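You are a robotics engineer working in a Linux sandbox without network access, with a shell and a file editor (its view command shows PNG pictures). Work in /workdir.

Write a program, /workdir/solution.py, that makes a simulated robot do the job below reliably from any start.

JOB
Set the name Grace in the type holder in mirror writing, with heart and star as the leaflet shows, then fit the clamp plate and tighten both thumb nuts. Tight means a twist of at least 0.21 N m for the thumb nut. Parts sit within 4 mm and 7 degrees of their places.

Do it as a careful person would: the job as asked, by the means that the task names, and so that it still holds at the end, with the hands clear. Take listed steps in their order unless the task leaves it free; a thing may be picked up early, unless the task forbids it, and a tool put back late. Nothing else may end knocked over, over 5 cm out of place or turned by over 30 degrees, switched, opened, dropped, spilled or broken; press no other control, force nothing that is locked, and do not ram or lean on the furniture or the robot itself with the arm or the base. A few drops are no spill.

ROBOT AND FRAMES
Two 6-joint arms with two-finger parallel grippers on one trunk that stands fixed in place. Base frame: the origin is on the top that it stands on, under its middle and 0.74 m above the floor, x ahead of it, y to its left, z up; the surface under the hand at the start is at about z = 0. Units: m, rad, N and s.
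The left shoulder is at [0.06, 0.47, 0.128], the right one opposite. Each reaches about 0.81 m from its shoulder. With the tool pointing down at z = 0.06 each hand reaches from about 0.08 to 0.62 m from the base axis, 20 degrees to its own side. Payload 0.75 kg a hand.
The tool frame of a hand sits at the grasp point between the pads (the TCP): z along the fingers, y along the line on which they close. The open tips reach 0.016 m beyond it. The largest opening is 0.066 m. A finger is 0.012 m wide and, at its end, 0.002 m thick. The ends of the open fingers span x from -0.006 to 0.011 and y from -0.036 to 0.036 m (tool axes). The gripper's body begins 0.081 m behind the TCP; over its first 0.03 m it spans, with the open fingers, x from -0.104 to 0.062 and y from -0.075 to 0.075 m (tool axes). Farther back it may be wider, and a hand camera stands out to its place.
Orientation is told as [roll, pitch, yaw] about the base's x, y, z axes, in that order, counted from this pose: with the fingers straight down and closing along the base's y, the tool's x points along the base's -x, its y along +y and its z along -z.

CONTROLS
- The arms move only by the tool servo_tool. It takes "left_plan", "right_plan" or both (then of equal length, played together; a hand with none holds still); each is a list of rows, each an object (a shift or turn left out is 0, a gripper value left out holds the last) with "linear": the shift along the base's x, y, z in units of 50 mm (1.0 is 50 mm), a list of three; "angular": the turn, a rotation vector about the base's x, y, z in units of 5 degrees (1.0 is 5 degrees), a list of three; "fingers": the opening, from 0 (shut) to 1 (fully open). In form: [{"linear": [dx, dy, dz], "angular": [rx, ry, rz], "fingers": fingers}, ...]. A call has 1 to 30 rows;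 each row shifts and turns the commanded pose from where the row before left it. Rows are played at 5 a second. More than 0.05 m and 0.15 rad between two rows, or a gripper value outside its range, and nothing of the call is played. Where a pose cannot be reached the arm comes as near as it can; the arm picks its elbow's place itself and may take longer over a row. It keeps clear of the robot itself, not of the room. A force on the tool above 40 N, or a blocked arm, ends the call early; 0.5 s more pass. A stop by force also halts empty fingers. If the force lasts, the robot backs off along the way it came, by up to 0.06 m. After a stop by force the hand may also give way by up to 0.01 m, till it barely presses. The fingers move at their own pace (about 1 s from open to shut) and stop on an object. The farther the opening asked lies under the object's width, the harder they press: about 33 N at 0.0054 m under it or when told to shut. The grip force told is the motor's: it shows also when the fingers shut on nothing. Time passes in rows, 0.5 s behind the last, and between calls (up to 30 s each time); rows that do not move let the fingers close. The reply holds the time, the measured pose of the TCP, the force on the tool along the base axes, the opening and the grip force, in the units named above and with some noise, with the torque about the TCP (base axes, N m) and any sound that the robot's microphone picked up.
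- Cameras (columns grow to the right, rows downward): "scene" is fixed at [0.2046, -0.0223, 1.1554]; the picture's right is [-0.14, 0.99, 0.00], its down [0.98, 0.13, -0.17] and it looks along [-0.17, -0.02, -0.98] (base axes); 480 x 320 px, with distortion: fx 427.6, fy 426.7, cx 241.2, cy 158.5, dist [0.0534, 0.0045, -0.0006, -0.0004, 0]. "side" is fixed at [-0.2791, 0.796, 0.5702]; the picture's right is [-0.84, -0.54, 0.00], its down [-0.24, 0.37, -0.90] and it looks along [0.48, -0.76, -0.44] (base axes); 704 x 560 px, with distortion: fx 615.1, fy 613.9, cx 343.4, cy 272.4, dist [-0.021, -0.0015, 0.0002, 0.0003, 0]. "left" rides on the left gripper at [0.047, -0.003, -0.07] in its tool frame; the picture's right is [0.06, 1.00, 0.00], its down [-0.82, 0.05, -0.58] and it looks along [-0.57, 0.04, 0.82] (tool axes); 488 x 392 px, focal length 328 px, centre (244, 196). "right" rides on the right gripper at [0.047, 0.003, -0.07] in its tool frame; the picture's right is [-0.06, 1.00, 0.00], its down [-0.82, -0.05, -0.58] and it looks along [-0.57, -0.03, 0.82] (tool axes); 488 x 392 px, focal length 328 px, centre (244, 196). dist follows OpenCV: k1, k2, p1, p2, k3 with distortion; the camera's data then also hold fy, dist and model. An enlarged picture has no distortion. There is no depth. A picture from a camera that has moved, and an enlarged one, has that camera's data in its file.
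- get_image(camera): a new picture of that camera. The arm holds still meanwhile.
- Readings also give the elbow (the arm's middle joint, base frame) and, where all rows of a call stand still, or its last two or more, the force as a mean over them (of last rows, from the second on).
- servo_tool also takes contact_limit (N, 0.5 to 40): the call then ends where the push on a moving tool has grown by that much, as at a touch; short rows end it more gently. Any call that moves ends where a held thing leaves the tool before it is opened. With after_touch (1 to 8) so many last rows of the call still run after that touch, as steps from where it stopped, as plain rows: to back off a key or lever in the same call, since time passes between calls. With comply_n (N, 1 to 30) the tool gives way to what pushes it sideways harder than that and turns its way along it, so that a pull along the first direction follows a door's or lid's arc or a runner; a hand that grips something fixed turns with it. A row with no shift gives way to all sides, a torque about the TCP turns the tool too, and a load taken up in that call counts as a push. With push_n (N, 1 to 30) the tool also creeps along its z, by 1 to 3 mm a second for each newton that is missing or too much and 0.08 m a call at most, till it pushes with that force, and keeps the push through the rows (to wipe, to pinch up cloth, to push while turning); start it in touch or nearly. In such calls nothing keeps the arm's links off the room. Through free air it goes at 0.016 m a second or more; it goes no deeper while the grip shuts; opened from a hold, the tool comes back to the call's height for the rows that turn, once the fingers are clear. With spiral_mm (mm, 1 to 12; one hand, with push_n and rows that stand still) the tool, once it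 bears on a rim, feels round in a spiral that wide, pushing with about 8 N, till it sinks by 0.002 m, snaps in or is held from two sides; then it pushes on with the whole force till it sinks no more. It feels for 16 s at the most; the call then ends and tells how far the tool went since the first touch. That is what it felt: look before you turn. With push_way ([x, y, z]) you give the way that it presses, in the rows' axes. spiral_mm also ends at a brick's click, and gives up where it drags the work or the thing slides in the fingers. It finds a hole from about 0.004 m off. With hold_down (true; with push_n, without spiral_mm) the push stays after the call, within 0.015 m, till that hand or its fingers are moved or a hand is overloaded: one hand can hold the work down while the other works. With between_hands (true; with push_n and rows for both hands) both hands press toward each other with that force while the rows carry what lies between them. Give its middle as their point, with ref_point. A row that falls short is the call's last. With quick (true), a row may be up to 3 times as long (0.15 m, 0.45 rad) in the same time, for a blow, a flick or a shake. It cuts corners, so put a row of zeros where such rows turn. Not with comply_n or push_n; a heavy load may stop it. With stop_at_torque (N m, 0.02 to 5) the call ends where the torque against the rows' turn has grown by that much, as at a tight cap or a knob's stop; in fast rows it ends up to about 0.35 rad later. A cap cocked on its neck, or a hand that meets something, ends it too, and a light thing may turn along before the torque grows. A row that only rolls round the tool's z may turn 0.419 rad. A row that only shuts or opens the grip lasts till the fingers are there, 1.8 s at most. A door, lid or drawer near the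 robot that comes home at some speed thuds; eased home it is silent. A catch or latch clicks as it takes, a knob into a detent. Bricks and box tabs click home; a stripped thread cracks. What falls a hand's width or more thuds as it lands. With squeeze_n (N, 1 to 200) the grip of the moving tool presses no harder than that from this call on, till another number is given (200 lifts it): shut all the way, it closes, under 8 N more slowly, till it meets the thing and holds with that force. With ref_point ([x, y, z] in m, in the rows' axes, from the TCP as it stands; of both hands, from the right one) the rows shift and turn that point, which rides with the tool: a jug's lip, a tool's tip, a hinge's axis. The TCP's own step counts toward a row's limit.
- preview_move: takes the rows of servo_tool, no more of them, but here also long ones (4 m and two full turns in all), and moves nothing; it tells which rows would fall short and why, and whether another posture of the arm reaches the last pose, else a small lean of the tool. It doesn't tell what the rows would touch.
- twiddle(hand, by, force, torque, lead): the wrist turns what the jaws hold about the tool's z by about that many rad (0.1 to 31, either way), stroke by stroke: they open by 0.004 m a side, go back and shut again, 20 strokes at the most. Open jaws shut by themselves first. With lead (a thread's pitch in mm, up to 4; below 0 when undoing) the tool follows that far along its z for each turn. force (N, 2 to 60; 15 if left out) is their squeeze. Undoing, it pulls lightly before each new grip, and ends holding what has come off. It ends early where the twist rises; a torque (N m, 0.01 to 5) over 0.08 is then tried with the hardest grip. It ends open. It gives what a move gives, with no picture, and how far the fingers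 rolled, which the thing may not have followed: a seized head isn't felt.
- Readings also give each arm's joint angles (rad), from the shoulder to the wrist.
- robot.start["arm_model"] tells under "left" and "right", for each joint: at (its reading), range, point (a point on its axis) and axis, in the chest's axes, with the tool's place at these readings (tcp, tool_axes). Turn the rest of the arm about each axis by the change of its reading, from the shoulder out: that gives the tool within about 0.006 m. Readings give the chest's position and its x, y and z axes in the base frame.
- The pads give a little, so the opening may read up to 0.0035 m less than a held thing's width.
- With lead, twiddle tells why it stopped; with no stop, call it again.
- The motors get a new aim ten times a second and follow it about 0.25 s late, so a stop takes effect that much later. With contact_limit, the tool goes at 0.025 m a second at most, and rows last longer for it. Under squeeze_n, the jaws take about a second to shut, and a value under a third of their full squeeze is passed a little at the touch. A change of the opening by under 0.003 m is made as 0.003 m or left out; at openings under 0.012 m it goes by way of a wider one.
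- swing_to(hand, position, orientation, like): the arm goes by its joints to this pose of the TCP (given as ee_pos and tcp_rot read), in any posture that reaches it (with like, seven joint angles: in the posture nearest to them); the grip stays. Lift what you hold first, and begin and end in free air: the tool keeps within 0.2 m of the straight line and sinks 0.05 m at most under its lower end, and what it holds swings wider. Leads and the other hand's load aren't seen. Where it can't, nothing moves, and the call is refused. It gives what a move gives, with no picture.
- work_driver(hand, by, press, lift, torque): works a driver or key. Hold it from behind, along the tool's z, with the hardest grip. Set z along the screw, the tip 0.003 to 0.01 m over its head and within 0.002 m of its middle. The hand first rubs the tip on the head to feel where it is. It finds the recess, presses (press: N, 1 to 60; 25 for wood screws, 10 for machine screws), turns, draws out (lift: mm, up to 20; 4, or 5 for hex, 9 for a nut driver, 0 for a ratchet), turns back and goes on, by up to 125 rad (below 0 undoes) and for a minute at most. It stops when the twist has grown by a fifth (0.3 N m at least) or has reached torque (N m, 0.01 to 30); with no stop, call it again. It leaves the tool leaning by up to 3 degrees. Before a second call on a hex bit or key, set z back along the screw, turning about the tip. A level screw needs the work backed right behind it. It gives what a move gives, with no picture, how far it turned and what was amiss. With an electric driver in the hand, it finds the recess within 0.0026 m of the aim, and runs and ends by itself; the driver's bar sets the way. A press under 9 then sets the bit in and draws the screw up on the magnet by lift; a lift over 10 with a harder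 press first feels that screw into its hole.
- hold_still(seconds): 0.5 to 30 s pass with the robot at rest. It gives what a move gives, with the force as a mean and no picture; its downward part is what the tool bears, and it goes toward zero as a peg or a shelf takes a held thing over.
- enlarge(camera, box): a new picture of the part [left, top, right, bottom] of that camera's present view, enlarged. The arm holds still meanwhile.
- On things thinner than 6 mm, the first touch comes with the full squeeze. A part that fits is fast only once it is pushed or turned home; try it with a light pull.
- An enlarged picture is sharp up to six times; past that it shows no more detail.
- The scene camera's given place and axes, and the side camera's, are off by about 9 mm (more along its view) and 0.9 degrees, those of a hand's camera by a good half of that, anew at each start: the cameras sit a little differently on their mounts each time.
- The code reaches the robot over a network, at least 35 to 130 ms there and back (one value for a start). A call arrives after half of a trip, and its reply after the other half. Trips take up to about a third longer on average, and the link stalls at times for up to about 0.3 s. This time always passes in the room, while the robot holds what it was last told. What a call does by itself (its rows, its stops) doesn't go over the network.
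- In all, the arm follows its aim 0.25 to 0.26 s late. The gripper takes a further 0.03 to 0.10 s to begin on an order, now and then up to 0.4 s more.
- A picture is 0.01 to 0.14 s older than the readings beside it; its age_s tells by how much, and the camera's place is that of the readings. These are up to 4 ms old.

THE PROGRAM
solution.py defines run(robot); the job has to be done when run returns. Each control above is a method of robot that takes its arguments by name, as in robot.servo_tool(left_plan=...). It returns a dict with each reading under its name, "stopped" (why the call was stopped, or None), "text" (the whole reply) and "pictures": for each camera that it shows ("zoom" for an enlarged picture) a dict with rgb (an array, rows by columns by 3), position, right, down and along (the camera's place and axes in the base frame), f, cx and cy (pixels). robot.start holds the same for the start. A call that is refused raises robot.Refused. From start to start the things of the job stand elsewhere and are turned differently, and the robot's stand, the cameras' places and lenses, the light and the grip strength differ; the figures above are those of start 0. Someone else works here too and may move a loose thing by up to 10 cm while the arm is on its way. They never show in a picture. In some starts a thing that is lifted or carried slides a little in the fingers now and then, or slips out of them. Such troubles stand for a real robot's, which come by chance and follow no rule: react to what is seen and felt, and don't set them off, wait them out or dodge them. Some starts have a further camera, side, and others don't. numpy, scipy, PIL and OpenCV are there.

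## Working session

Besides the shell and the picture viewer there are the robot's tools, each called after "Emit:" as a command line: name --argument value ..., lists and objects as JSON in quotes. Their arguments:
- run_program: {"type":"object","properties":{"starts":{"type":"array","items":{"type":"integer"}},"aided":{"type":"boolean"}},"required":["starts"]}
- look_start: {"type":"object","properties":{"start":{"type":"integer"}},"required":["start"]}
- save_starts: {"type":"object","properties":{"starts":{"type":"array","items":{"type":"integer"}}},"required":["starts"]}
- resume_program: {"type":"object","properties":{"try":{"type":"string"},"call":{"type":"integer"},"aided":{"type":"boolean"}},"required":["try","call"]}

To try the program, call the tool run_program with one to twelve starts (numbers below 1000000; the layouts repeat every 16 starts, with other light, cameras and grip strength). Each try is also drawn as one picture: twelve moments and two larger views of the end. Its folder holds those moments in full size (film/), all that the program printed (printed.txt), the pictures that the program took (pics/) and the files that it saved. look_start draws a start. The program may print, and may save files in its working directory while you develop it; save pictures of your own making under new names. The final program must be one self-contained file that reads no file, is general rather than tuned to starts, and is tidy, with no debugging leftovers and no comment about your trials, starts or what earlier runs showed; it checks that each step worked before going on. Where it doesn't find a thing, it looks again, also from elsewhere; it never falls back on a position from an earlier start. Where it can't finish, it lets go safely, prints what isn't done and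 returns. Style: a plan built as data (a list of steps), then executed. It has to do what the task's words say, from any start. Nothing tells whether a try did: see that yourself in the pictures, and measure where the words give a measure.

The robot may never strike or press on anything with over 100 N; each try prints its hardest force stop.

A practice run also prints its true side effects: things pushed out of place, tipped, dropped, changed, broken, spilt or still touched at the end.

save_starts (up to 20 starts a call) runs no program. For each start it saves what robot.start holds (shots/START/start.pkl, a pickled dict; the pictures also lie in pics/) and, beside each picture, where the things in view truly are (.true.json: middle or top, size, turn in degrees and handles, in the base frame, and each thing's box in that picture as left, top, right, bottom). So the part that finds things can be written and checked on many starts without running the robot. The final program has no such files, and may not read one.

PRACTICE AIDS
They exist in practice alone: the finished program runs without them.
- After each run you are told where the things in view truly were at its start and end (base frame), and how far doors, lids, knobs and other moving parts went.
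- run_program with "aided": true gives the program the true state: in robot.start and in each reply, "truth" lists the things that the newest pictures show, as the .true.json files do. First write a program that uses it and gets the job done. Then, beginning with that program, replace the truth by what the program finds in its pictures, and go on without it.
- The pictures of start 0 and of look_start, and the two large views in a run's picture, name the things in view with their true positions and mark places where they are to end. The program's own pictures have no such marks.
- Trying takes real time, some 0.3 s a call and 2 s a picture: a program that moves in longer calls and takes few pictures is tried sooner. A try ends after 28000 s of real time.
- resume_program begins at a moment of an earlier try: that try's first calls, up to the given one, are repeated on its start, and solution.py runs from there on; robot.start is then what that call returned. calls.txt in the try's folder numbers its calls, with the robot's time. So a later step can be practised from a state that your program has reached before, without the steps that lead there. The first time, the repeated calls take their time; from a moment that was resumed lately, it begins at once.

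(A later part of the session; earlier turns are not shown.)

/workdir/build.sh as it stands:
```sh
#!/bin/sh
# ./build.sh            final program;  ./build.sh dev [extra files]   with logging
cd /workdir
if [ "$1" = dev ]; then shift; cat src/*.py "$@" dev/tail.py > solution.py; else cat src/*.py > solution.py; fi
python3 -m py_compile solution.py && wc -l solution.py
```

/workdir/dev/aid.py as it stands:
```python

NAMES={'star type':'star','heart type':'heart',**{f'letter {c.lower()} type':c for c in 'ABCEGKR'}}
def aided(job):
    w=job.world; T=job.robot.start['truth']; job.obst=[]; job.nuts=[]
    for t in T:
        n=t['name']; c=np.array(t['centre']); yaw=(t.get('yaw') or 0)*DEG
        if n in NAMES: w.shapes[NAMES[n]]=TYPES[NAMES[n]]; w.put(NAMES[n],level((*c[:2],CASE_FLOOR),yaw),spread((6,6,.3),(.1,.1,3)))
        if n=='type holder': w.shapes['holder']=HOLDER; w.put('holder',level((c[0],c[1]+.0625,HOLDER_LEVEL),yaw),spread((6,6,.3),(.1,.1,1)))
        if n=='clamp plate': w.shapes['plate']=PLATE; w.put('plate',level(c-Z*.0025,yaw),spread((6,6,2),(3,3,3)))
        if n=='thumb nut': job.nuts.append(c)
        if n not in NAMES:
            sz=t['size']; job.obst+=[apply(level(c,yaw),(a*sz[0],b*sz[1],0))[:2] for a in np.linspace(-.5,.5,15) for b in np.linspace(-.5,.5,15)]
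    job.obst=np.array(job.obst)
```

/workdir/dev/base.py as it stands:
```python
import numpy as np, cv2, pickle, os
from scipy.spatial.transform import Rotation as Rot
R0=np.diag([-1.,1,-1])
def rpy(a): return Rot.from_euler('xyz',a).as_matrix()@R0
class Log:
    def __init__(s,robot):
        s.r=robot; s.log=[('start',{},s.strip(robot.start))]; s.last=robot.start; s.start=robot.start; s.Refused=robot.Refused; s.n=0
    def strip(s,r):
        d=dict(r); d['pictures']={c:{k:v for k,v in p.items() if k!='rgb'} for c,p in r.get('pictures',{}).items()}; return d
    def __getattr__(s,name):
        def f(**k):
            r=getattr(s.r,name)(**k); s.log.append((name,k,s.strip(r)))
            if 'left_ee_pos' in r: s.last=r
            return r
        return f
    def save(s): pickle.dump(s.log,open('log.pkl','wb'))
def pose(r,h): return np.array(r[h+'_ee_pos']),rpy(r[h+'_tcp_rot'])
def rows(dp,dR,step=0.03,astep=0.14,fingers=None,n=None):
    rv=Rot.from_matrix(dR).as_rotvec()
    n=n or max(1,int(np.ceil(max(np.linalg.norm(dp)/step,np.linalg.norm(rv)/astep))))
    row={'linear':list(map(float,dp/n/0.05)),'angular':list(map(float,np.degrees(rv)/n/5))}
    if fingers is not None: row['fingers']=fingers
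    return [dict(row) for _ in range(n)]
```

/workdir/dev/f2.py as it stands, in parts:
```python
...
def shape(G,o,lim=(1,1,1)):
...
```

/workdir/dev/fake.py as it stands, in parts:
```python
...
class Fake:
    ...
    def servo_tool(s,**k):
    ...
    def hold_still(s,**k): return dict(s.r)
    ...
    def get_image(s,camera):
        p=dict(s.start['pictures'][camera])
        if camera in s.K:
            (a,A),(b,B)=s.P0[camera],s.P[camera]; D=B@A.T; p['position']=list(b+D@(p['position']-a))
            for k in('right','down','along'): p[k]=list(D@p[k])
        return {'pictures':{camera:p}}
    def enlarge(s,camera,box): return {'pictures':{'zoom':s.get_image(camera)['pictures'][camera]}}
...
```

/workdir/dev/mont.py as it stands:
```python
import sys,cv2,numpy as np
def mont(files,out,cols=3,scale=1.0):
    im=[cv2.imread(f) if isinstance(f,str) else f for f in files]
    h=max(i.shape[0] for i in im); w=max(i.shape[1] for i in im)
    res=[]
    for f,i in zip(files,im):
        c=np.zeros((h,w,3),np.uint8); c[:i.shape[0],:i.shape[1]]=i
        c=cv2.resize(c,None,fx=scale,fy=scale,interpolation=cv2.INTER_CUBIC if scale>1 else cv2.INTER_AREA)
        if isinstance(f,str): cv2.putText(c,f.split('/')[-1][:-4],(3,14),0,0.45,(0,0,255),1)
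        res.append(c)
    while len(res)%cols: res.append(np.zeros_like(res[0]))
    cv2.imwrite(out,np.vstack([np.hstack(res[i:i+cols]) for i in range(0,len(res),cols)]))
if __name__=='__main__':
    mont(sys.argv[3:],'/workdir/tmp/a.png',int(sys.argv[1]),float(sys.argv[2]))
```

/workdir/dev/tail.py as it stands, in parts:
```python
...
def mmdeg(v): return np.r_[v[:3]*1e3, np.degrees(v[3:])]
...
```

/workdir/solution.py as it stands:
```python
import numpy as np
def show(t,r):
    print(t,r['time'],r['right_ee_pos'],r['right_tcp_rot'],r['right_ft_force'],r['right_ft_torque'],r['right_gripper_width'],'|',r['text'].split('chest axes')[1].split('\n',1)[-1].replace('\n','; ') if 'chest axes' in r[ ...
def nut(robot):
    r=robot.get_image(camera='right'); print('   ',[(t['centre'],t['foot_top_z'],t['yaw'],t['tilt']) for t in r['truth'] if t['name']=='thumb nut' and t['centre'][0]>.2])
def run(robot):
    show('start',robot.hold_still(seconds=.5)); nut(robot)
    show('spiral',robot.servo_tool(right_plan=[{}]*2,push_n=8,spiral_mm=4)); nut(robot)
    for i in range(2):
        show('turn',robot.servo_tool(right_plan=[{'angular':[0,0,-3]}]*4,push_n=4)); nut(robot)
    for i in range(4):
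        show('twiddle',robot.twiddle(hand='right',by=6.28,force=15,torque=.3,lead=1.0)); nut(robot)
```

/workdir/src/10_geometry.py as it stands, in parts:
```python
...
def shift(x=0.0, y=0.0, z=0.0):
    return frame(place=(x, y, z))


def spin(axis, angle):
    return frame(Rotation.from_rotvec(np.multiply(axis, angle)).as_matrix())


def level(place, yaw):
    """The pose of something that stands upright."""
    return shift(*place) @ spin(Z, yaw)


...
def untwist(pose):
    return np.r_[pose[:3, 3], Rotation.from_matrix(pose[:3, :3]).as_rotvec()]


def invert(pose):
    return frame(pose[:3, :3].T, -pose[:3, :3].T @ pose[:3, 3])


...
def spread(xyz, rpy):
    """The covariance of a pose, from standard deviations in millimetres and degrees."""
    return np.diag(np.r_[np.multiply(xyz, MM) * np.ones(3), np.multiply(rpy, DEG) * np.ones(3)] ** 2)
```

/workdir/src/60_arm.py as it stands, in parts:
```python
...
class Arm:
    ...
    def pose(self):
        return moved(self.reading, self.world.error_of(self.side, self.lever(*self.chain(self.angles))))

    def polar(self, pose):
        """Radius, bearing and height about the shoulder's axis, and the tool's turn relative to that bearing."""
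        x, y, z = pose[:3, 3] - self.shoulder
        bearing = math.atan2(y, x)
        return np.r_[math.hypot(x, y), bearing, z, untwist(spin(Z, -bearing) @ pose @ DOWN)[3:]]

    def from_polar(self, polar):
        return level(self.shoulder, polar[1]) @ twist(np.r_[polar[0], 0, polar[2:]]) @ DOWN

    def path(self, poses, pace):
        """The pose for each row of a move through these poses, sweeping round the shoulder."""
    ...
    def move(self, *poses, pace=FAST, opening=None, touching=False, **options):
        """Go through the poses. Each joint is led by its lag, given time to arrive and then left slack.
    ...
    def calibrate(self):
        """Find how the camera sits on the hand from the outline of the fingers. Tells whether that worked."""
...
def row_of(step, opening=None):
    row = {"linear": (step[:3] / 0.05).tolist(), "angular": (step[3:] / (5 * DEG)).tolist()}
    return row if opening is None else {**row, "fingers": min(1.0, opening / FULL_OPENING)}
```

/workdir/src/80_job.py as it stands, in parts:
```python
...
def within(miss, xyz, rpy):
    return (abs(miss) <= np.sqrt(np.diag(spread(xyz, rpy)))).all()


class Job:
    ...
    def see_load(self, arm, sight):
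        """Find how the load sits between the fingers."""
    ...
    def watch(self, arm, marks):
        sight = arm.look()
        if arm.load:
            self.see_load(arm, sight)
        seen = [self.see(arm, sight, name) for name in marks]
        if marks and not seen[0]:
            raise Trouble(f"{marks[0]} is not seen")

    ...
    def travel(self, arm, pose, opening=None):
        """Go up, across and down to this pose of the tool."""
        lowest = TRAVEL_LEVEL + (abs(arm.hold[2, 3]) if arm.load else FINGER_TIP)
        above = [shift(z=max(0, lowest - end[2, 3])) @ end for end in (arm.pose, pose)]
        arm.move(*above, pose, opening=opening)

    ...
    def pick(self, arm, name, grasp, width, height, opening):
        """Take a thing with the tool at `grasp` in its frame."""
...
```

Emit:
resume_program --try "016_start14" --call 46 --aided true

```text
start 14: the program ran to its end; ended at 119 s after 16 calls; force stops 0; side effects: ty nut0 is still touched; picture: runs/018_start14/film.png
truly, at the start (base frame, m): star type middle [0.179, 0.005, 0.017], turned -88.0 degrees; letter e type middle [0.226, 0.118, 0.017], turned -91.0 degrees; letter c type middle [0.283, 0.01, 0.017], turned -88.0 degrees; letter a type middle [0.278, 0.12, 0.017], turned -91.0 degrees; letter r type middle [0.174, 0.115, 0.017], turned -91.0 degrees; letter g type middle [0.228, 0.063, 0.017], turned -85.0 degrees; heart type middle [0.176, 0.06, 0.017], turned -85.0 degrees; clamp plate middle [0.427, -0.072, 0.003], turned 95.0 degrees; thumb nut middle [0.122, -0.114, 0.008], turned -29.0 degrees; thumb nut middle [0.132, -0.359, 0.008], turned 171.0 degrees; type holder middle [0.3, -0.263, 0.024], turned -90.0 degrees; letter b type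 middle [0.28, 0.065, 0.017], turned -85.0 degrees; type case middle [0.228, 0.063, 0.004], turned -88.0 degrees; letter k type middle [0.231, 0.008, 0.017], turned -88.0 degrees; plate rest middle [0.41, -0.37, 0.007], turned -90.0 degrees; leaflet middle [0.627, -0.191, 0.133], turned -86.0 degrees
truly, at the end (base frame, m): star type middle [0.179, 0.005, 0.017], turned -88.0 degrees; letter e type middle [0.226, 0.118, 0.017], turned -91.0 degrees; letter c type middle [0.283, 0.01, 0.017], turned -88.0 degrees; letter a type middle [0.278, 0.12, 0.017], turned -91.0 degrees; letter r type middle [0.174, 0.115, 0.017], turned -91.0 degrees; letter g type middle [0.228, 0.063, 0.017], turned -85.0 degrees; heart type middle [0.176, 0.06, 0.017], turned -85.0 degrees; clamp plate middle [0.3, -0.2, 0.029], turned 90.0 degrees; thumb nut middle [0.312, -0.108, 0.041], turned 13.0 degrees; thumb nut middle [0.132, -0.359, 0.008], turned 171.0 degrees; letter k type middle [0.231, 0.008, 0.017], turned -88.0 degrees; type holder middle [0.3, -0.263, 0.024], turned -90.0 degrees; letter b type middle [0.28, 0.065, 0.017], turned -85.0 degrees; type case middle [0.228, 0.063, 0.004], turned -88.0 degrees; plate rest middle [0.41, -0.37, 0.007], turned -90.0 degrees; leaflet middle [0.627, -0.191, 0.133], turned -86.0 degrees
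start 48.2 [0.3002, -0.101, 0.063] [0.037, -0.03, 1.585] [1.4, 0.1, 0.3] [0.02, -0.03, -0.01] 0.0262 | : [[1.0, 0.0, 0.0], [0.0, 1.0, 0.0], [0.0, 0.0, 1.0]] | None
    [([0.302, -0.1, 0.051], [0.043, 0.059], -10.0, 1)]
spiral 61.9 [0.2895, -0.0941, 0.0537] [0.019, -0.049, 1.587] [0.2, 1.2, 0.4] [-0.09, 0.04, 0.02] 0.026 | stopped in row 2 (right hand): it sank and bears again, or is held from two sides; the commanded pose is now the measured one | stopped in row 2 (right hand): it sank and bears again, or is held from two sides; the commanded pose is now the measured one
    [([0.291, -0.092, 0.043], [0.031, 0.055], -14.0, 14)]
turn 63.3 [0.2986, -0.0923, 0.0538] [0.004, -0.073, 0.546] [8.3, 4.9, 5.0] [0.01, -0.07, 0.07] 0.026 | : [[1.0, 0.0, 0.0001], [0.0, 1.0, 0.0], [-0.0001, 0.0, 1.0]] | None
    [([0.301, -0.09, 0.044], [0.033, 0.055], -74.0, 10)]
turn 64.7 [0.2944, -0.095, 0.0562] [0.007, -0.077, -0.501] [0.2, -3.8, 2.7] [0.05, -0.16, 0.08] 0.026 | : [[1.0, 0.0, 0.0], [0.0, 1.0, 0.0], [0.0, 0.0, 1.0]] | None
    [([0.297, -0.093, 0.046], [0.037, 0.056], -133.0, 7)]
twiddle 113.1 [0.2983, -0.0978, 0.0693] [-0.058, 0.037, 1.604] [-1.3, -0.7, 0.2] [0.13, -0.04, 0.01] 0.0 | fingers rolled: 4.189; strokes: 2; stopped: the grip shut on nothing | the grip shut on nothing
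    [([0.312, -0.108, 0.041], [0.028, 0.055], 14.0, 19)]
twiddle 115.2 [0.2982, -0.0977, 0.0693] [-0.057, 0.039, 1.604] [-0.9, -1.9, 1.0] [0.12, -0.04, 0.03] 0.0 | fingers rolled: 0.0; strokes: 0; stopped: the jaws are shut, and hold nothing | the jaws are shut, and hold nothing
    [([0.312, -0.108, 0.041], [0.028, 0.055], 13.0, 19)]
twiddle 117.3 [0.2982, -0.0977, 0.0692] [-0.057, 0.039, 1.604] [-0.5, -0.8, 0.0] [0.06, -0.02, 0.0] 0.0 | fingers rolled: 0.0; strokes: 0; stopped: the jaws are shut, and hold nothing | the jaws are shut, and hold nothing
    [([0.312, -0.108, 0.041], [0.028, 0.055], 13.0, 19)]
twiddle 119.4 [0.2982, -0.0977, 0.0692] [-0.057, 0.039, 1.604] [-0.8, -0.6, 1.0] [0.08, -0.03, -0.01] 0.0 | fingers rolled: 0.0; strokes: 0; stopped: the jaws are shut, and hold nothing | the jaws are shut, and hold nothing
    [([0.312, -0.108, 0.041], [0.028, 0.055], 13.0, 19)]
```

```bash
cd /workdir
cat > dev/e10.py <<'E'
def rel(job,arm,goal): return mmdeg(untwist(invert(job.world.poses['holder']@goal)@arm.pose@arm.hold))
def look(job,arm,marks):
    s=arm.look()
    if arm.load: job.see_load(arm,s)
    return [job.see(arm,s,m) for m in marks]
def steer(self, arm, marks, goal, xyz, rpy):
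    for _ in range(4):
        look(self,arm,marks)
        target = self.world.poses[marks[0]] @ goal
        if within(untwist(invert(target) @ arm.pose @ arm.hold), xyz, rpy): return
        arm.move(target @ invert(arm.hold), pace=SLOW)
Job.steer=steer
def tr(robot): return [(t['centre'],t['yaw'],t['tilt']) for t in robot.log[-1][2].get('truth',[]) if t['name']=='thumb nut' and t['centre'][0]>.2]
def run(robot):
    job=Job(robot); aided(job); arm=job.right; w=job.world; print(arm.calibrate())
    job.travel(arm, w.poses['holder']@shift(z=.07)@HALF_TURN@DOWN); job.watch(arm,['holder'])
    job.travel(arm, w.poses['holder']@shift(x=.09,z=.07)@spin(Z,90*DEG)@DOWN); job.watch(arm,['holder'])
    c=max(job.nuts,key=lambda c:c[1])*(1,1,0)
    w.shapes['nut']=NUT; w.put('nut',level(c,90*DEG),spread((6,6,.3),(.1,.1,8)))
    grasp=DOWN@shift(x=-.5*MM,z=-FINGER_TIP-3*MM)
    job.pick(arm,'nut',grasp,2*NUT_RADIUS,NUT_HEIGHT,48*MM); print('hold',mmdeg(untwist(grasp@arm.hold)),arm.opening)
    G=shift(STUD_OFFSET)@HALF_TURN
    job.travel(arm,w.poses['holder']@shift(z=.045)@G@invert(arm.hold))
    job.steer(arm,['holder'],shift(z=.018)@G,(.7,.7,1.5),1); print(rel(job,arm,G))
    for k in range(6):
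        arm.move(w.poses['holder']@shift(z=14*MM)@G@invert(arm.hold),pace=SLOW/2,touching=True); look(job,arm,['holder']); r=rel(job,arm,G); print(len(robot.log),'down',r,arm.force,tr(robot))
        if r[2]<14.8 or (k>2 and np.hypot(*r[:2])<.6) or k==5: break
        arm.move(w.poses['holder']@shift(z=17.5*MM)@G@invert(arm.hold),pace=SLOW); look(job,arm,['holder']); print('   up',rel(job,arm,G))
    for a in range(30,181,30):
        T=G@spin(Z,-a*DEG)
        arm.move(w.poses['holder']@shift(z=13.5*MM)@T@invert(arm.hold),pace=SLOW,touching=True); s=look(job,arm,['holder']); print(len(robot.log),'turn',a,s,rel(job,arm,T),arm.force,tr(robot))
    arm.move(w.poses['holder']@shift(z=20*MM)@T@invert(arm.hold),pace=SLOW,touching=True); s=look(job,arm,['holder']); print(len(robot.log),'pull',s,rel(job,arm,T),arm.force,tr(robot))
E
./build.sh dev dev/aid.py dev/e10.py
```

```text
905 solution.py
```

Emit:
run_program --starts '[14]' --aided true

```text
start 14: the program ran to its end; ended at 46 s after 40 calls; force stops 0; side effects: ty nut0 is still touched; picture: runs/019_start14/film.png
truly, at the start (base frame, m): star type middle [0.179, 0.005, 0.017], turned -88.0 degrees; letter e type middle [0.226, 0.118, 0.017], turned -91.0 degrees; letter c type middle [0.283, 0.01, 0.017], turned -88.0 degrees; letter a type middle [0.278, 0.12, 0.017], turned -91.0 degrees; letter r type middle [0.174, 0.115, 0.017], turned -91.0 degrees; letter g type middle [0.228, 0.063, 0.017], turned -85.0 degrees; heart type middle [0.176, 0.06, 0.017], turned -85.0 degrees; clamp plate middle [0.427, -0.072, 0.003], turned 95.0 degrees; thumb nut middle [0.122, -0.114, 0.008], turned -29.0 degrees; thumb nut middle [0.132, -0.359, 0.008], turned 171.0 degrees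; type holder middle [0.3, -0.263, 0.024], turned -90.0 degrees; letter b type middle [0.28, 0.065, 0.017], turned -85.0 degrees; type case middle [0.228, 0.063, 0.004], turned -88.0 degrees; letter k type middle [0.231, 0.008, 0.017], turned -88.0 degrees; plate rest middle [0.41, -0.37, 0.007], turned -90.0 degrees; leaflet middle [0.627, -0.191, 0.133], turned -86.0 degrees
truly, at the end (base frame, m): star type middle [0.179, 0.005, 0.017], turned -88.0 degrees; letter e type middle [0.226, 0.118, 0.017], turned -91.0 degrees; letter c type middle [0.283, 0.01, 0.017], turned -88.0 degrees; letter a type middle [0.278, 0.12, 0.017], turned -91.0 degrees; letter r type middle [0.174, 0.115, 0.017], turned -91.0 degrees; letter g type middle [0.228, 0.063, 0.017], turned -85.0 degrees; heart type middle [0.176, 0.06, 0.017], turned -85.0 degrees; clamp plate middle [0.427, -0.072, 0.003], turned 95.0 degrees; thumb nut middle [0.299, -0.297, 0.051], turned 169.0 degrees; thumb nut middle [0.132, -0.359, 0.008], turned 171.0 degrees; type holder middle [0.299, -0.263, 0.029], turned -90.0 degrees; plate rest middle [0.41, -0.37, 0.007], turned -90.0 degrees; letter b type middle [0.28, 0.065, 0.017], turned -85.0 degrees; type case middle [0.228, 0.063, 0.004], turned -88.0 degrees; letter k type middle [0.231, 0.008, 0.017], turned -88.0 degrees; leaflet middle [0.627, -0.191, 0.133], turned -86.0 degrees
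True
hold [ 0.37  0.07  0.01  0.36  0.42 -0.15] 0.0265
[-0.28 -0.1  16.63  0.19 -0.05 -0.02]
27 down [-0.67 -0.41 13.85  0.08 -0.06  0.08] [-0.4 -0.4 -1.7] [([0.3, -0.298, 0.048], -10.0, 1)]
29 turn 30 [True] [-0.88  0.21 12.37 -0.26  0.4   0.03] [ 0.3  0.5 -2.1] [([0.3, -0.298, 0.046], -40.0, 1)]
31 turn 60 [True] [-0.63 -0.15 12.64 -0.73  0.44 -0.13] [ 0.3  1.9 -1. ] [([0.3, -0.298, 0.046], -70.0, 1)]
33 turn 90 [True] [-0.93 -0.26 16.19 -1.04 -0.04  0.28] [-1.7  2.2 -0.3] [([0.3, -0.298, 0.048], -100.0, 2)]
35 turn 120 [True] [-0.98  0.15 12.76 -1.19  0.87 -0.66] [-3.4 -0.4  2.3] [([0.299, -0.298, 0.045], -131.0, 0)]
37 turn 150 [True] [-1.08  0.27 13.08 -1.01  0.26 -0.84] [ -2.1   0.9 -10.6] [([0.299, -0.298, 0.046], -161.0, 0)]
39 turn 180 [True] [-1.24  0.1  13.16 -0.94 -0.4  -0.6 ] [ 0.5  1.6 -9.4] [([0.299, -0.298, 0.047], 169.0, 1)]
41 pull [False] [-1.99  0.34 17.11 -1.07 -1.15 -1.02] [  1.6   2.7 -14.6] [([0.299, -0.297, 0.051], 169.0, 2)]
calls 41 time 45.5 cpu 2.1
```

```bash
cd /workdir
sed -n 24,32p runs/019_start14/calls.txt
cat > solution.py <<'E'
import numpy as np
def show(t,r):
    print(t,r['time'],r['right_ee_pos'],r['right_tcp_rot'],r['right_ft_force'],r['right_ft_torque'],r['right_gripper_width'],'|',r['text'].split('chest axes')[-1].split('\n',1)[-1].replace('\n','; ')[:300])
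def nut(robot):
    r=robot.get_image(camera='right'); print('   ',[(t['centre'],t['yaw'],t['tilt']) for t in r['truth'] if t['name'] in('thumb nut','type holder') and t['centre'][0]>.2])
def run(robot):
    show('start',robot.hold_still(seconds=.5)); nut(robot)
    for i in range(2):
        show('down',robot.servo_tool(right_plan=[{'linear':[0,0,-.03]}]*2+[{}])); nut(robot)
    for i in range(6):
        r=robot.twiddle(hand='right',by=6.28*(1 if i<2 else 2),force=15,torque=.3,lead=1.0); show('twiddle',r); nut(robot)
        if r['stopped'] and 'nothing' in r['stopped']: break
E
```

```text
24 30.7 s get_image
25 31.9 s servo_tool
26 32.0 s get_image
27 34.0 s servo_tool
28 34.0 s get_image
29 36.0 s servo_tool
30 36.0 s get_image
31 38.0 s servo_tool
32 38.1 s get_image
```

Emit:
resume_program --try "019_start14" --call 26 --aided true

```text
start 14: the program ran to its end; ended at 231 s after 18 calls; force stops 0; side effects: ty nut0 is still touched; picture: runs/020_start14/film.png
truly, at the start (base frame, m): star type middle [0.179, 0.005, 0.017], turned -88.0 degrees; letter e type middle [0.226, 0.118, 0.017], turned -91.0 degrees; letter c type middle [0.283, 0.01, 0.017], turned -88.0 degrees; letter a type middle [0.278, 0.12, 0.017], turned -91.0 degrees; letter r type middle [0.174, 0.115, 0.017], turned -91.0 degrees; letter g type middle [0.228, 0.063, 0.017], turned -85.0 degrees; heart type middle [0.176, 0.06, 0.017], turned -85.0 degrees; clamp plate middle [0.427, -0.072, 0.003], turned 95.0 degrees; thumb nut middle [0.122, -0.114, 0.008], turned -29.0 degrees; thumb nut middle [0.132, -0.359, 0.008], turned 171.0 degrees; type holder middle [0.3, -0.263, 0.024], turned -90.0 degrees; letter b type middle [0.28, 0.065, 0.017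], turned -85.0 degrees; type case middle [0.228, 0.063, 0.004], turned -88.0 degrees; letter k type middle [0.231, 0.008, 0.017], turned -88.0 degrees; plate rest middle [0.41, -0.37, 0.007], turned -90.0 degrees; leaflet middle [0.627, -0.191, 0.133], turned -86.0 degrees
truly, at the end (base frame, m): star type middle [0.179, 0.005, 0.017], turned -88.0 degrees; letter e type middle [0.226, 0.118, 0.017], turned -91.0 degrees; letter c type middle [0.283, 0.01, 0.017], turned -88.0 degrees; letter a type middle [0.278, 0.12, 0.017], turned -91.0 degrees; letter r type middle [0.174, 0.115, 0.017], turned -91.0 degrees; letter g type middle [0.228, 0.063, 0.017], turned -85.0 degrees; heart type middle [0.176, 0.06, 0.017], turned -85.0 degrees; clamp plate middle [0.427, -0.072, 0.003], turned 95.0 degrees; thumb nut middle [0.301, -0.298, 0.039], turned -7.0 degrees; thumb nut middle [0.132, -0.359, 0.008], turned 171.0 degrees; type holder middle [0.301, -0.263, 0.024], turned -90.0 degrees; plate rest middle [0.41, -0.37, 0.007], turned -90.0 degrees; letter b type middle [0.28, 0.065, 0.017], turned -85.0 degrees; type case middle [0.228, 0.063, 0.004], turned -88.0 degrees; letter k type middle [0.231, 0.008, 0.017], turned -88.0 degrees; leaflet middle [0.627, -0.191, 0.133], turned -86.0 degrees
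start 33.0 [0.2984, -0.2968, 0.06] [0.012, -0.045, 1.569] [0.4, -0.3, -1.6] [0.06, -0.02, -0.03] 0.0265 | : [[1.0, 0.0, 0.0], [0.0, 1.0, 0.0], [0.0, 0.0, 1.0]]
    [([0.3, -0.298, 0.048], -10.0, 1), ([0.3, -0.263, 0.024], -90.0, 0)]
down 34.2 [0.2987, -0.2965, 0.06] [0.011, -0.047, 1.571] [-1.0, 0.6, 2.0] [-0.07, 0.13, 0.02] 0.0265 | : [[1.0, 0.0, 0.0], [0.0, 1.0, 0.0], [0.0, 0.0, 1.0]]
    [([0.301, -0.298, 0.048], -10.0, 1), ([0.3, -0.263, 0.024], -90.0, 0)]
down 35.4 [0.2987, -0.2965, 0.0587] [0.007, -0.049, 1.57] [-2.0, -0.6, 2.7] [-0.08, 0.21, -0.02] 0.0265 | : [[1.0, 0.0, 0.0], [0.0, 1.0, 0.0], [0.0, 0.0, 1.0]]
    [([0.301, -0.297, 0.047], -10.0, 1), ([0.3, -0.262, 0.024], -90.0, 0)]
twiddle 54.9 [0.2978, -0.2961, 0.0569] [-0.007, 0.044, -1.56] [-1.8, -0.6, -0.2] [-0.06, 0.09, -0.02] 0.0416 | fingers rolled: 6.283; strokes: 3
    [([0.3, -0.298, 0.044], -13.0, 0), ([0.3, -0.263, 0.024], -90.0, 0)]
twiddle 83.1 [0.2969, -0.297, 0.0545] [-0.003, 0.038, -1.539] [-2.6, -2.5, -0.8] [0.08, -0.13, 0.01] 0.0416 | fingers rolled: 6.283; strokes: 3
    [([0.299, -0.298, 0.043], -12.0, 0), ([0.3, -0.263, 0.024], -90.0, 0)]
twiddle 134.0 [0.2972, -0.2956, 0.0534] [0.002, 0.044, -1.485] [-2.3, -0.1, -1.1] [0.06, -0.03, 0.01] 0.0416 | fingers rolled: 12.566; strokes: 5
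    [([0.299, -0.298, 0.041], -10.0, 0), ([0.3, -0.263, 0.024], -90.0, 0)]
twiddle 185.0 [0.297, -0.2955, 0.0494] [0.012, 0.039, -1.447] [-0.5, -1.0, 0.0] [-0.04, 0.07, -0.03] 0.0418 | fingers rolled: 12.566; strokes: 5
    [([0.299, -0.298, 0.039], -1.0, 0), ([0.3, -0.263, 0.024], -90.0, 0)]
twiddle 226.8 [0.2933, -0.2792, 0.0527] [0.023, 0.055, -1.363] [-0.7, 0.1, 0.4] [0.01, -0.08, 0.04] 0.0416 | fingers rolled: 3.63; strokes: 5; stopped: it turns too hard, or the strokes slip, at about 0.22 N m
    [([0.301, -0.298, 0.039], -7.0, 0), ([0.301, -0.263, 0.024], -90.0, 0)]
twiddle 230.7 [0.2934, -0.279, 0.0528] [0.024, 0.057, -1.363] [-0.6, 1.2, 0.0] [0.0, -0.05, 0.02] 0.0 | fingers rolled: 0.0; strokes: 0; stopped: the jaws are shut, and hold nothing
    [([0.301, -0.298, 0.039], -7.0, 0), ([0.301, -0.263, 0.024], -90.0, 0)]
```

```bash
cd /workdir
tail -19 runs/020_start14/calls.txt; ls runs/020_start14/pics/*.png | tail -9; python3 dev/mont.py 3 1 $(ls runs/020_start14/pics/*right.png | tail -7 | head -6)
```

```text
26 32.0 s get_image
27 33.0 s hold_still
28 33.0 s get_image
29 34.2 s servo_tool
30 34.2 s get_image
31 35.4 s servo_tool
32 35.5 s get_image
33 54.9 s twiddle
34 55.0 s get_image
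35 83.1 s twiddle
36 83.2 s get_image
37 134.0 s twiddle
38 134.0 s get_image
39 185.0 s twiddle
40 185.0 s get_image
41 226.8 s twiddle
42 226.8 s get_image
43 230.7 s twiddle
44 230.8 s get_image
runs/020_start14/pics/033_right.png
runs/020_start14/pics/036_right.png
runs/020_start14/pics/038_right.png
runs/020_start14/pics/041_right.png
runs/020_start14/pics/044_right.png
runs/020_start14/pics/047_right.png
runs/020_start14/pics/050_right.png
runs/020_start14/pics/053_right.png
runs/020_start14/pics/055_right.png
```

View /workdir/tmp/a.png

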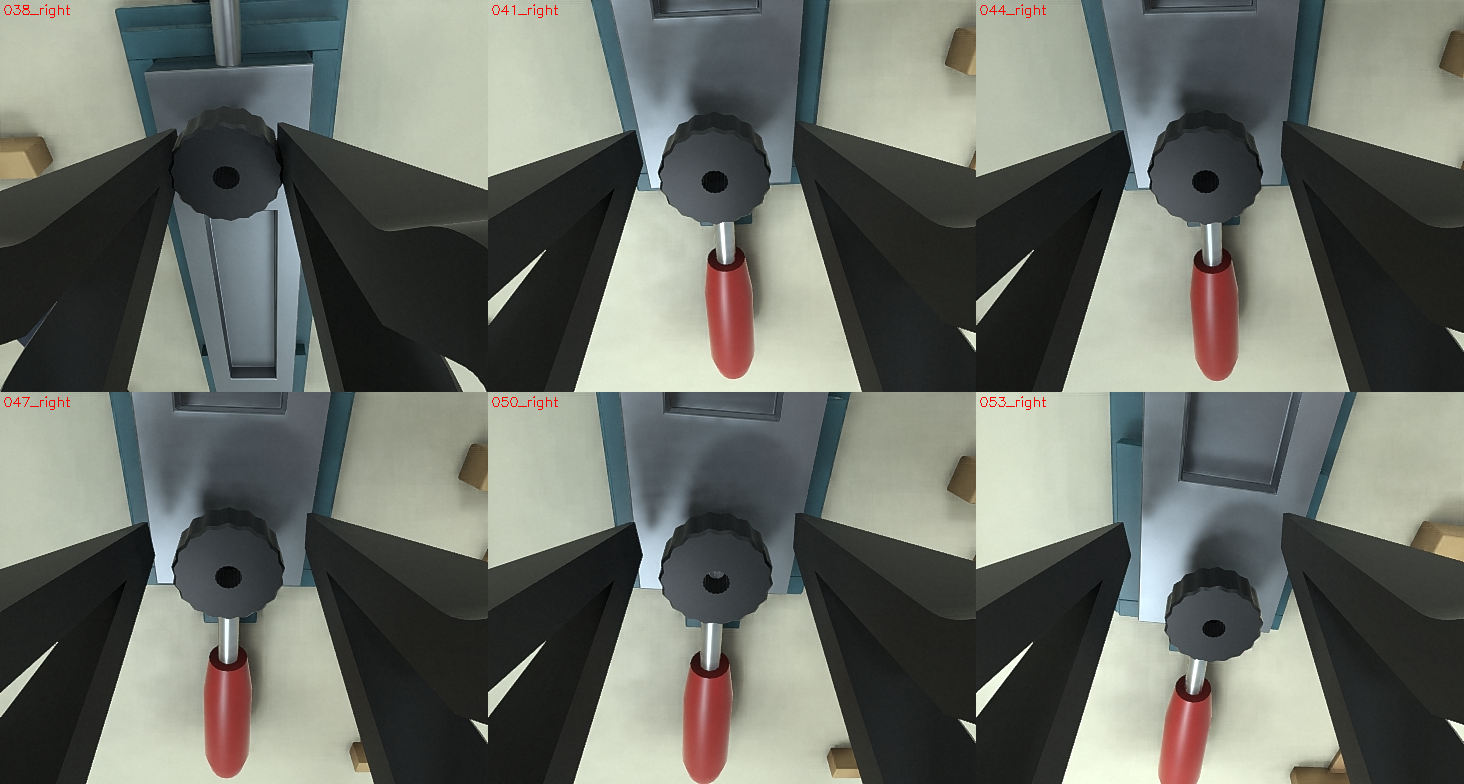

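```bash
cd /workdir && cat > solution.py <<'E'
import numpy as np
def nut(robot):
    r=robot.get_image(camera='right'); return [t['yaw'] for t in r['truth'] if t['name']=='thumb nut' and t['centre'][0]>.2]
def show(robot,t,r):
    print(t,np.round(np.array(r['right_ee_pos'])*1e3,1),round(np.degrees(r['right_tcp_rot'][2]),1),r['right_ft_torque'][2],r['right_gripper_width'],r['right_gripper_force'],nut(robot),r['stopped'] or '')
def run(robot):
    show(robot,'start',robot.hold_still(seconds=.5))
    r=robot.servo_tool(right_plan=[{'angular':[0,0,1.6]}]*8+[{}]*2); show(robot,'back',r); print(r['text'][-700:])
    show(robot,'shut',robot.servo_tool(right_plan=[{'fingers':0}],squeeze_n=200))
    for i in range(16):
        show(robot,-3*(i+1),robot.servo_tool(right_plan=[{'angular':[0,0,-.6]},{},{}]))
    show(robot,'open',robot.servo_tool(right_plan=[{'fingers':.7}]))
E
```

```text
(no output)
```

Emit:
resume_program --try "020_start14" --call 40 --aided true

```text
start 14: the program ran to its end; ended at 211 s after 40 calls; force stops 0; side effects: none; picture: runs/021_start14/film.png
truly, at the start (base frame, m): star type middle [0.179, 0.005, 0.017], turned -88.0 degrees; letter e type middle [0.226, 0.118, 0.017], turned -91.0 degrees; letter c type middle [0.283, 0.01, 0.017], turned -88.0 degrees; letter a type middle [0.278, 0.12, 0.017], turned -91.0 degrees; letter r type middle [0.174, 0.115, 0.017], turned -91.0 degrees; letter g type middle [0.228, 0.063, 0.017], turned -85.0 degrees; heart type middle [0.176, 0.06, 0.017], turned -85.0 degrees; clamp plate middle [0.427, -0.072, 0.003], turned 95.0 degrees; thumb nut middle [0.122, -0.114, 0.008], turned -29.0 degrees; thumb nut middle [0.132, -0.359, 0.008], turned 171.0 degrees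; type holder middle [0.3, -0.263, 0.024], turned -90.0 degrees; letter b type middle [0.28, 0.065, 0.017], turned -85.0 degrees; type case middle [0.228, 0.063, 0.004], turned -88.0 degrees; letter k type middle [0.231, 0.008, 0.017], turned -88.0 degrees; plate rest middle [0.41, -0.37, 0.007], turned -90.0 degrees; leaflet middle [0.627, -0.191, 0.133], turned -86.0 degrees
truly, at the end (base frame, m): star type middle [0.179, 0.005, 0.017], turned -88.0 degrees; letter e type middle [0.226, 0.118, 0.017], turned -91.0 degrees; letter c type middle [0.283, 0.01, 0.017], turned -88.0 degrees; letter a type middle [0.278, 0.12, 0.017], turned -91.0 degrees; letter r type middle [0.174, 0.115, 0.017], turned -91.0 degrees; letter g type middle [0.228, 0.063, 0.017], turned -85.0 degrees; heart type middle [0.176, 0.06, 0.017], turned -85.0 degrees; clamp plate middle [0.427, -0.072, 0.003], turned 95.0 degrees; thumb nut middle [0.301, -0.298, 0.039], turned -13.0 degrees; thumb nut middle [0.132, -0.359, 0.008], turned 171.0 degrees; type holder middle [0.301, -0.263, 0.024], turned -90.0 degrees; plate rest middle [0.41, -0.37, 0.007], turned -90.0 degrees; letter b type middle [0.28, 0.065, 0.017], turned -85.0 degrees; type case middle [0.228, 0.063, 0.004], turned -88.0 degrees; letter k type middle [0.231, 0.008, 0.017], turned -88.0 degrees; leaflet middle [0.627, -0.191, 0.133], turned -86.0 degrees
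start [ 297.2 -295.4   49.7] -82.9 -0.01 0.0418 0.0 [-1.0] 
back [ 297.1 -295.3   51.8] -18.9 0.01 0.0418 0.1 [-1.0] 
]
left_ft_torque: [0.0, -0.02, 0.03]
left_gripper_width: 0.0659
left_gripper_force: 0.1
left_joint angles: [0.922, 0.389, 0.0, 1.061, 0.0, 1.709, 0.92]
left_elbow: [0.1621, 0.3361, 0.3831]
right_ee_pos: [0.2971, -0.2953, 0.0518]
right_tcp_rot: [0.025, 0.049, -0.33]
right_ft_force: [-3.4, -1.2, -0.7]
right_mean force: [-3.67, -1.89, -0.46]
right_ft_torque: [0.03, -0.12, 0.01]
right_gripper_width: 0.0418
right_gripper_force: 0.1
right_joint angles: [0.599, -0.016, 0.0, 2.222, 0.066, 0.948, 0.89]
right_elbow: [0.1051, -0.4389, 0.4289]
right joints allow a turn about the tool's z of: [2.094, -3.84]
chest position: [-0.0, 0.0, 0.128]
chest axes: [[1.0, 0.0, 0.0], [0.0, 1.0, 0.0], [0.0, 0.0, 1.0]]
shut [ 296.9 -296.4   51.6] -19.0 -0.01 0.026 33.0 [-1.0] 
-3 [ 296.9 -296.4   51.6] -20.7 0.24 0.026 33.2 [-2.0] 
-6 [ 296.9 -296.3   51.6] -23.4 0.28 0.026 33.0 [-5.0] 
-9 [ 297.  -296.3   51.5] -26.6 0.33 0.026 33.3 [-8.0] 
-12 [ 297.  -296.2   51.5] -29.4 0.32 0.026 32.4 [-10.0] 
-15 [ 297.1 -296.2   51.5] -32.6 0.36 0.0262 32.6 [-14.0] 
-18 [ 297.3 -296.3   51.4] -34.8 0.5 0.0262 32.9 [-14.0] 
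-21 [ 297.3 -296.    51.2] -37.5 0.52 0.0265 33.0 [-14.0] 
-24 [ 296.7 -295.6   51.1] -40.9 0.44 0.0267 32.9 [-14.0] 
-27 [ 296.4 -294.6   50.9] -45.0 0.15 0.0265 32.8 [-14.0] 
-30 [ 296.  -294.1   51. ] -47.8 0.22 0.0262 32.9 [-14.0] 
-33 [ 296.1 -293.5   50.7] -50.9 0.26 0.0258 32.5 [-14.0] 
-36 [ 295.9 -293.    50.5] -53.6 0.32 0.0258 33.0 [-14.0] 
-39 [ 295.8 -292.5   50.6] -56.1 0.4 0.0258 33.4 [-14.0] 
-42 [ 295.4 -291.9   50.7] -59.5 0.26 0.0256 33.6 [-14.0] 
-45 [ 295.3 -291.1   50.6] -62.4 0.28 0.0252 32.7 [-14.0] 
-48 [ 295.8 -290.4   50.3] -66.4 0.01 0.0246 32.5 [-13.0] 
open [ 295.7 -290.2   50.4] -66.7 0.03 0.0464 0.1 [-13.0]
```

```bash
cd /workdir
cat > dev/e11.py <<'E'
def preview(arm,poses):
    rows=[];cur=arm.command
    for p in arm.path(poses,.08):
        st=gap(cur,p); rows.append(row_of(st)); cur=p
    k=math.ceil(len(rows)/30); cur=arm.command; P=arm.path(poses,.08); P=P[::-1][::k][::-1]; rows=[]
    for p in P: rows.append(row_of(gap(cur,p))); cur=p
    try: t=arm.robot.preview_move(right_plan=rows)['text']
    except Exception as e: t=str(e)
    return 'ok' if t=='every row is in reach' else '%d:'%len(rows)+t
def run(robot):
    job=Job(robot); out=[]
    for arm,b in ((job.left,45),(job.right,-45)):
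        p=arm.polar(arm.pose); z=max(p[2],.2)
        arm.move(arm.from_polar(np.r_[.22,p[1],z,p[3:]]),arm.from_polar(np.array([.22,b*DEG,.2,0,0,0])))
    print([a.calibrate() for a in (job.left,job.right)])
    s=robot.get_image(camera='scene'); T=s.get('truth',[]); h,w=s['pictures']['scene']['rgb'].shape[:2]
    for j in range(6):
        for i in range(6): robot.enlarge(camera='scene',box=[i*w//6,round(j*h/6),(i+1)*w//6,round((j+1)*h/6)])
    arm=job.right; arm.move(arm.from_polar(np.array([.25,60*DEG,.15,0,0,0])))
    for t in T:
        c=np.array(t['centre'])
        if t['name']=='thumb nut':
            for yaw in (90,0):
                g=level((*c[:2],.02),yaw*DEG)@DOWN; out.append(('nut',round(arm.polar(g)[0],3),yaw,preview(arm,[shift(z=.08)@g,g])))
    H=[np.array(t['centre'])+(0,.0625,0) for t in T if t['name']=='type holder'] or [np.array([.1,-.1,0])]
    for d in (.0975,-.0975):
        g=[level((H[0][0],H[0][1]+d,.05),y*DEG)@DOWN for y in (90,0,-90)]; out.append(('stud',d,preview(arm,[shift(z=.05)@g[0]]+g)))
    LOG.notes.append(dict(kind='preview',out=out,truth=T))
    print([o[:-1]+(o[-1][:230],) for o in out if o[-1]!='ok'])
E
./build.sh dev dev/e11.py && python3 dev/fake.py 16 2>&1 | tail -4
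```

```text
889 solution.py
[True, True]
[('stud', 0.0975, '17:'), ('stud', -0.0975, '17:')]
calls 45 time 9.200000000000001 cpu 0.7
```

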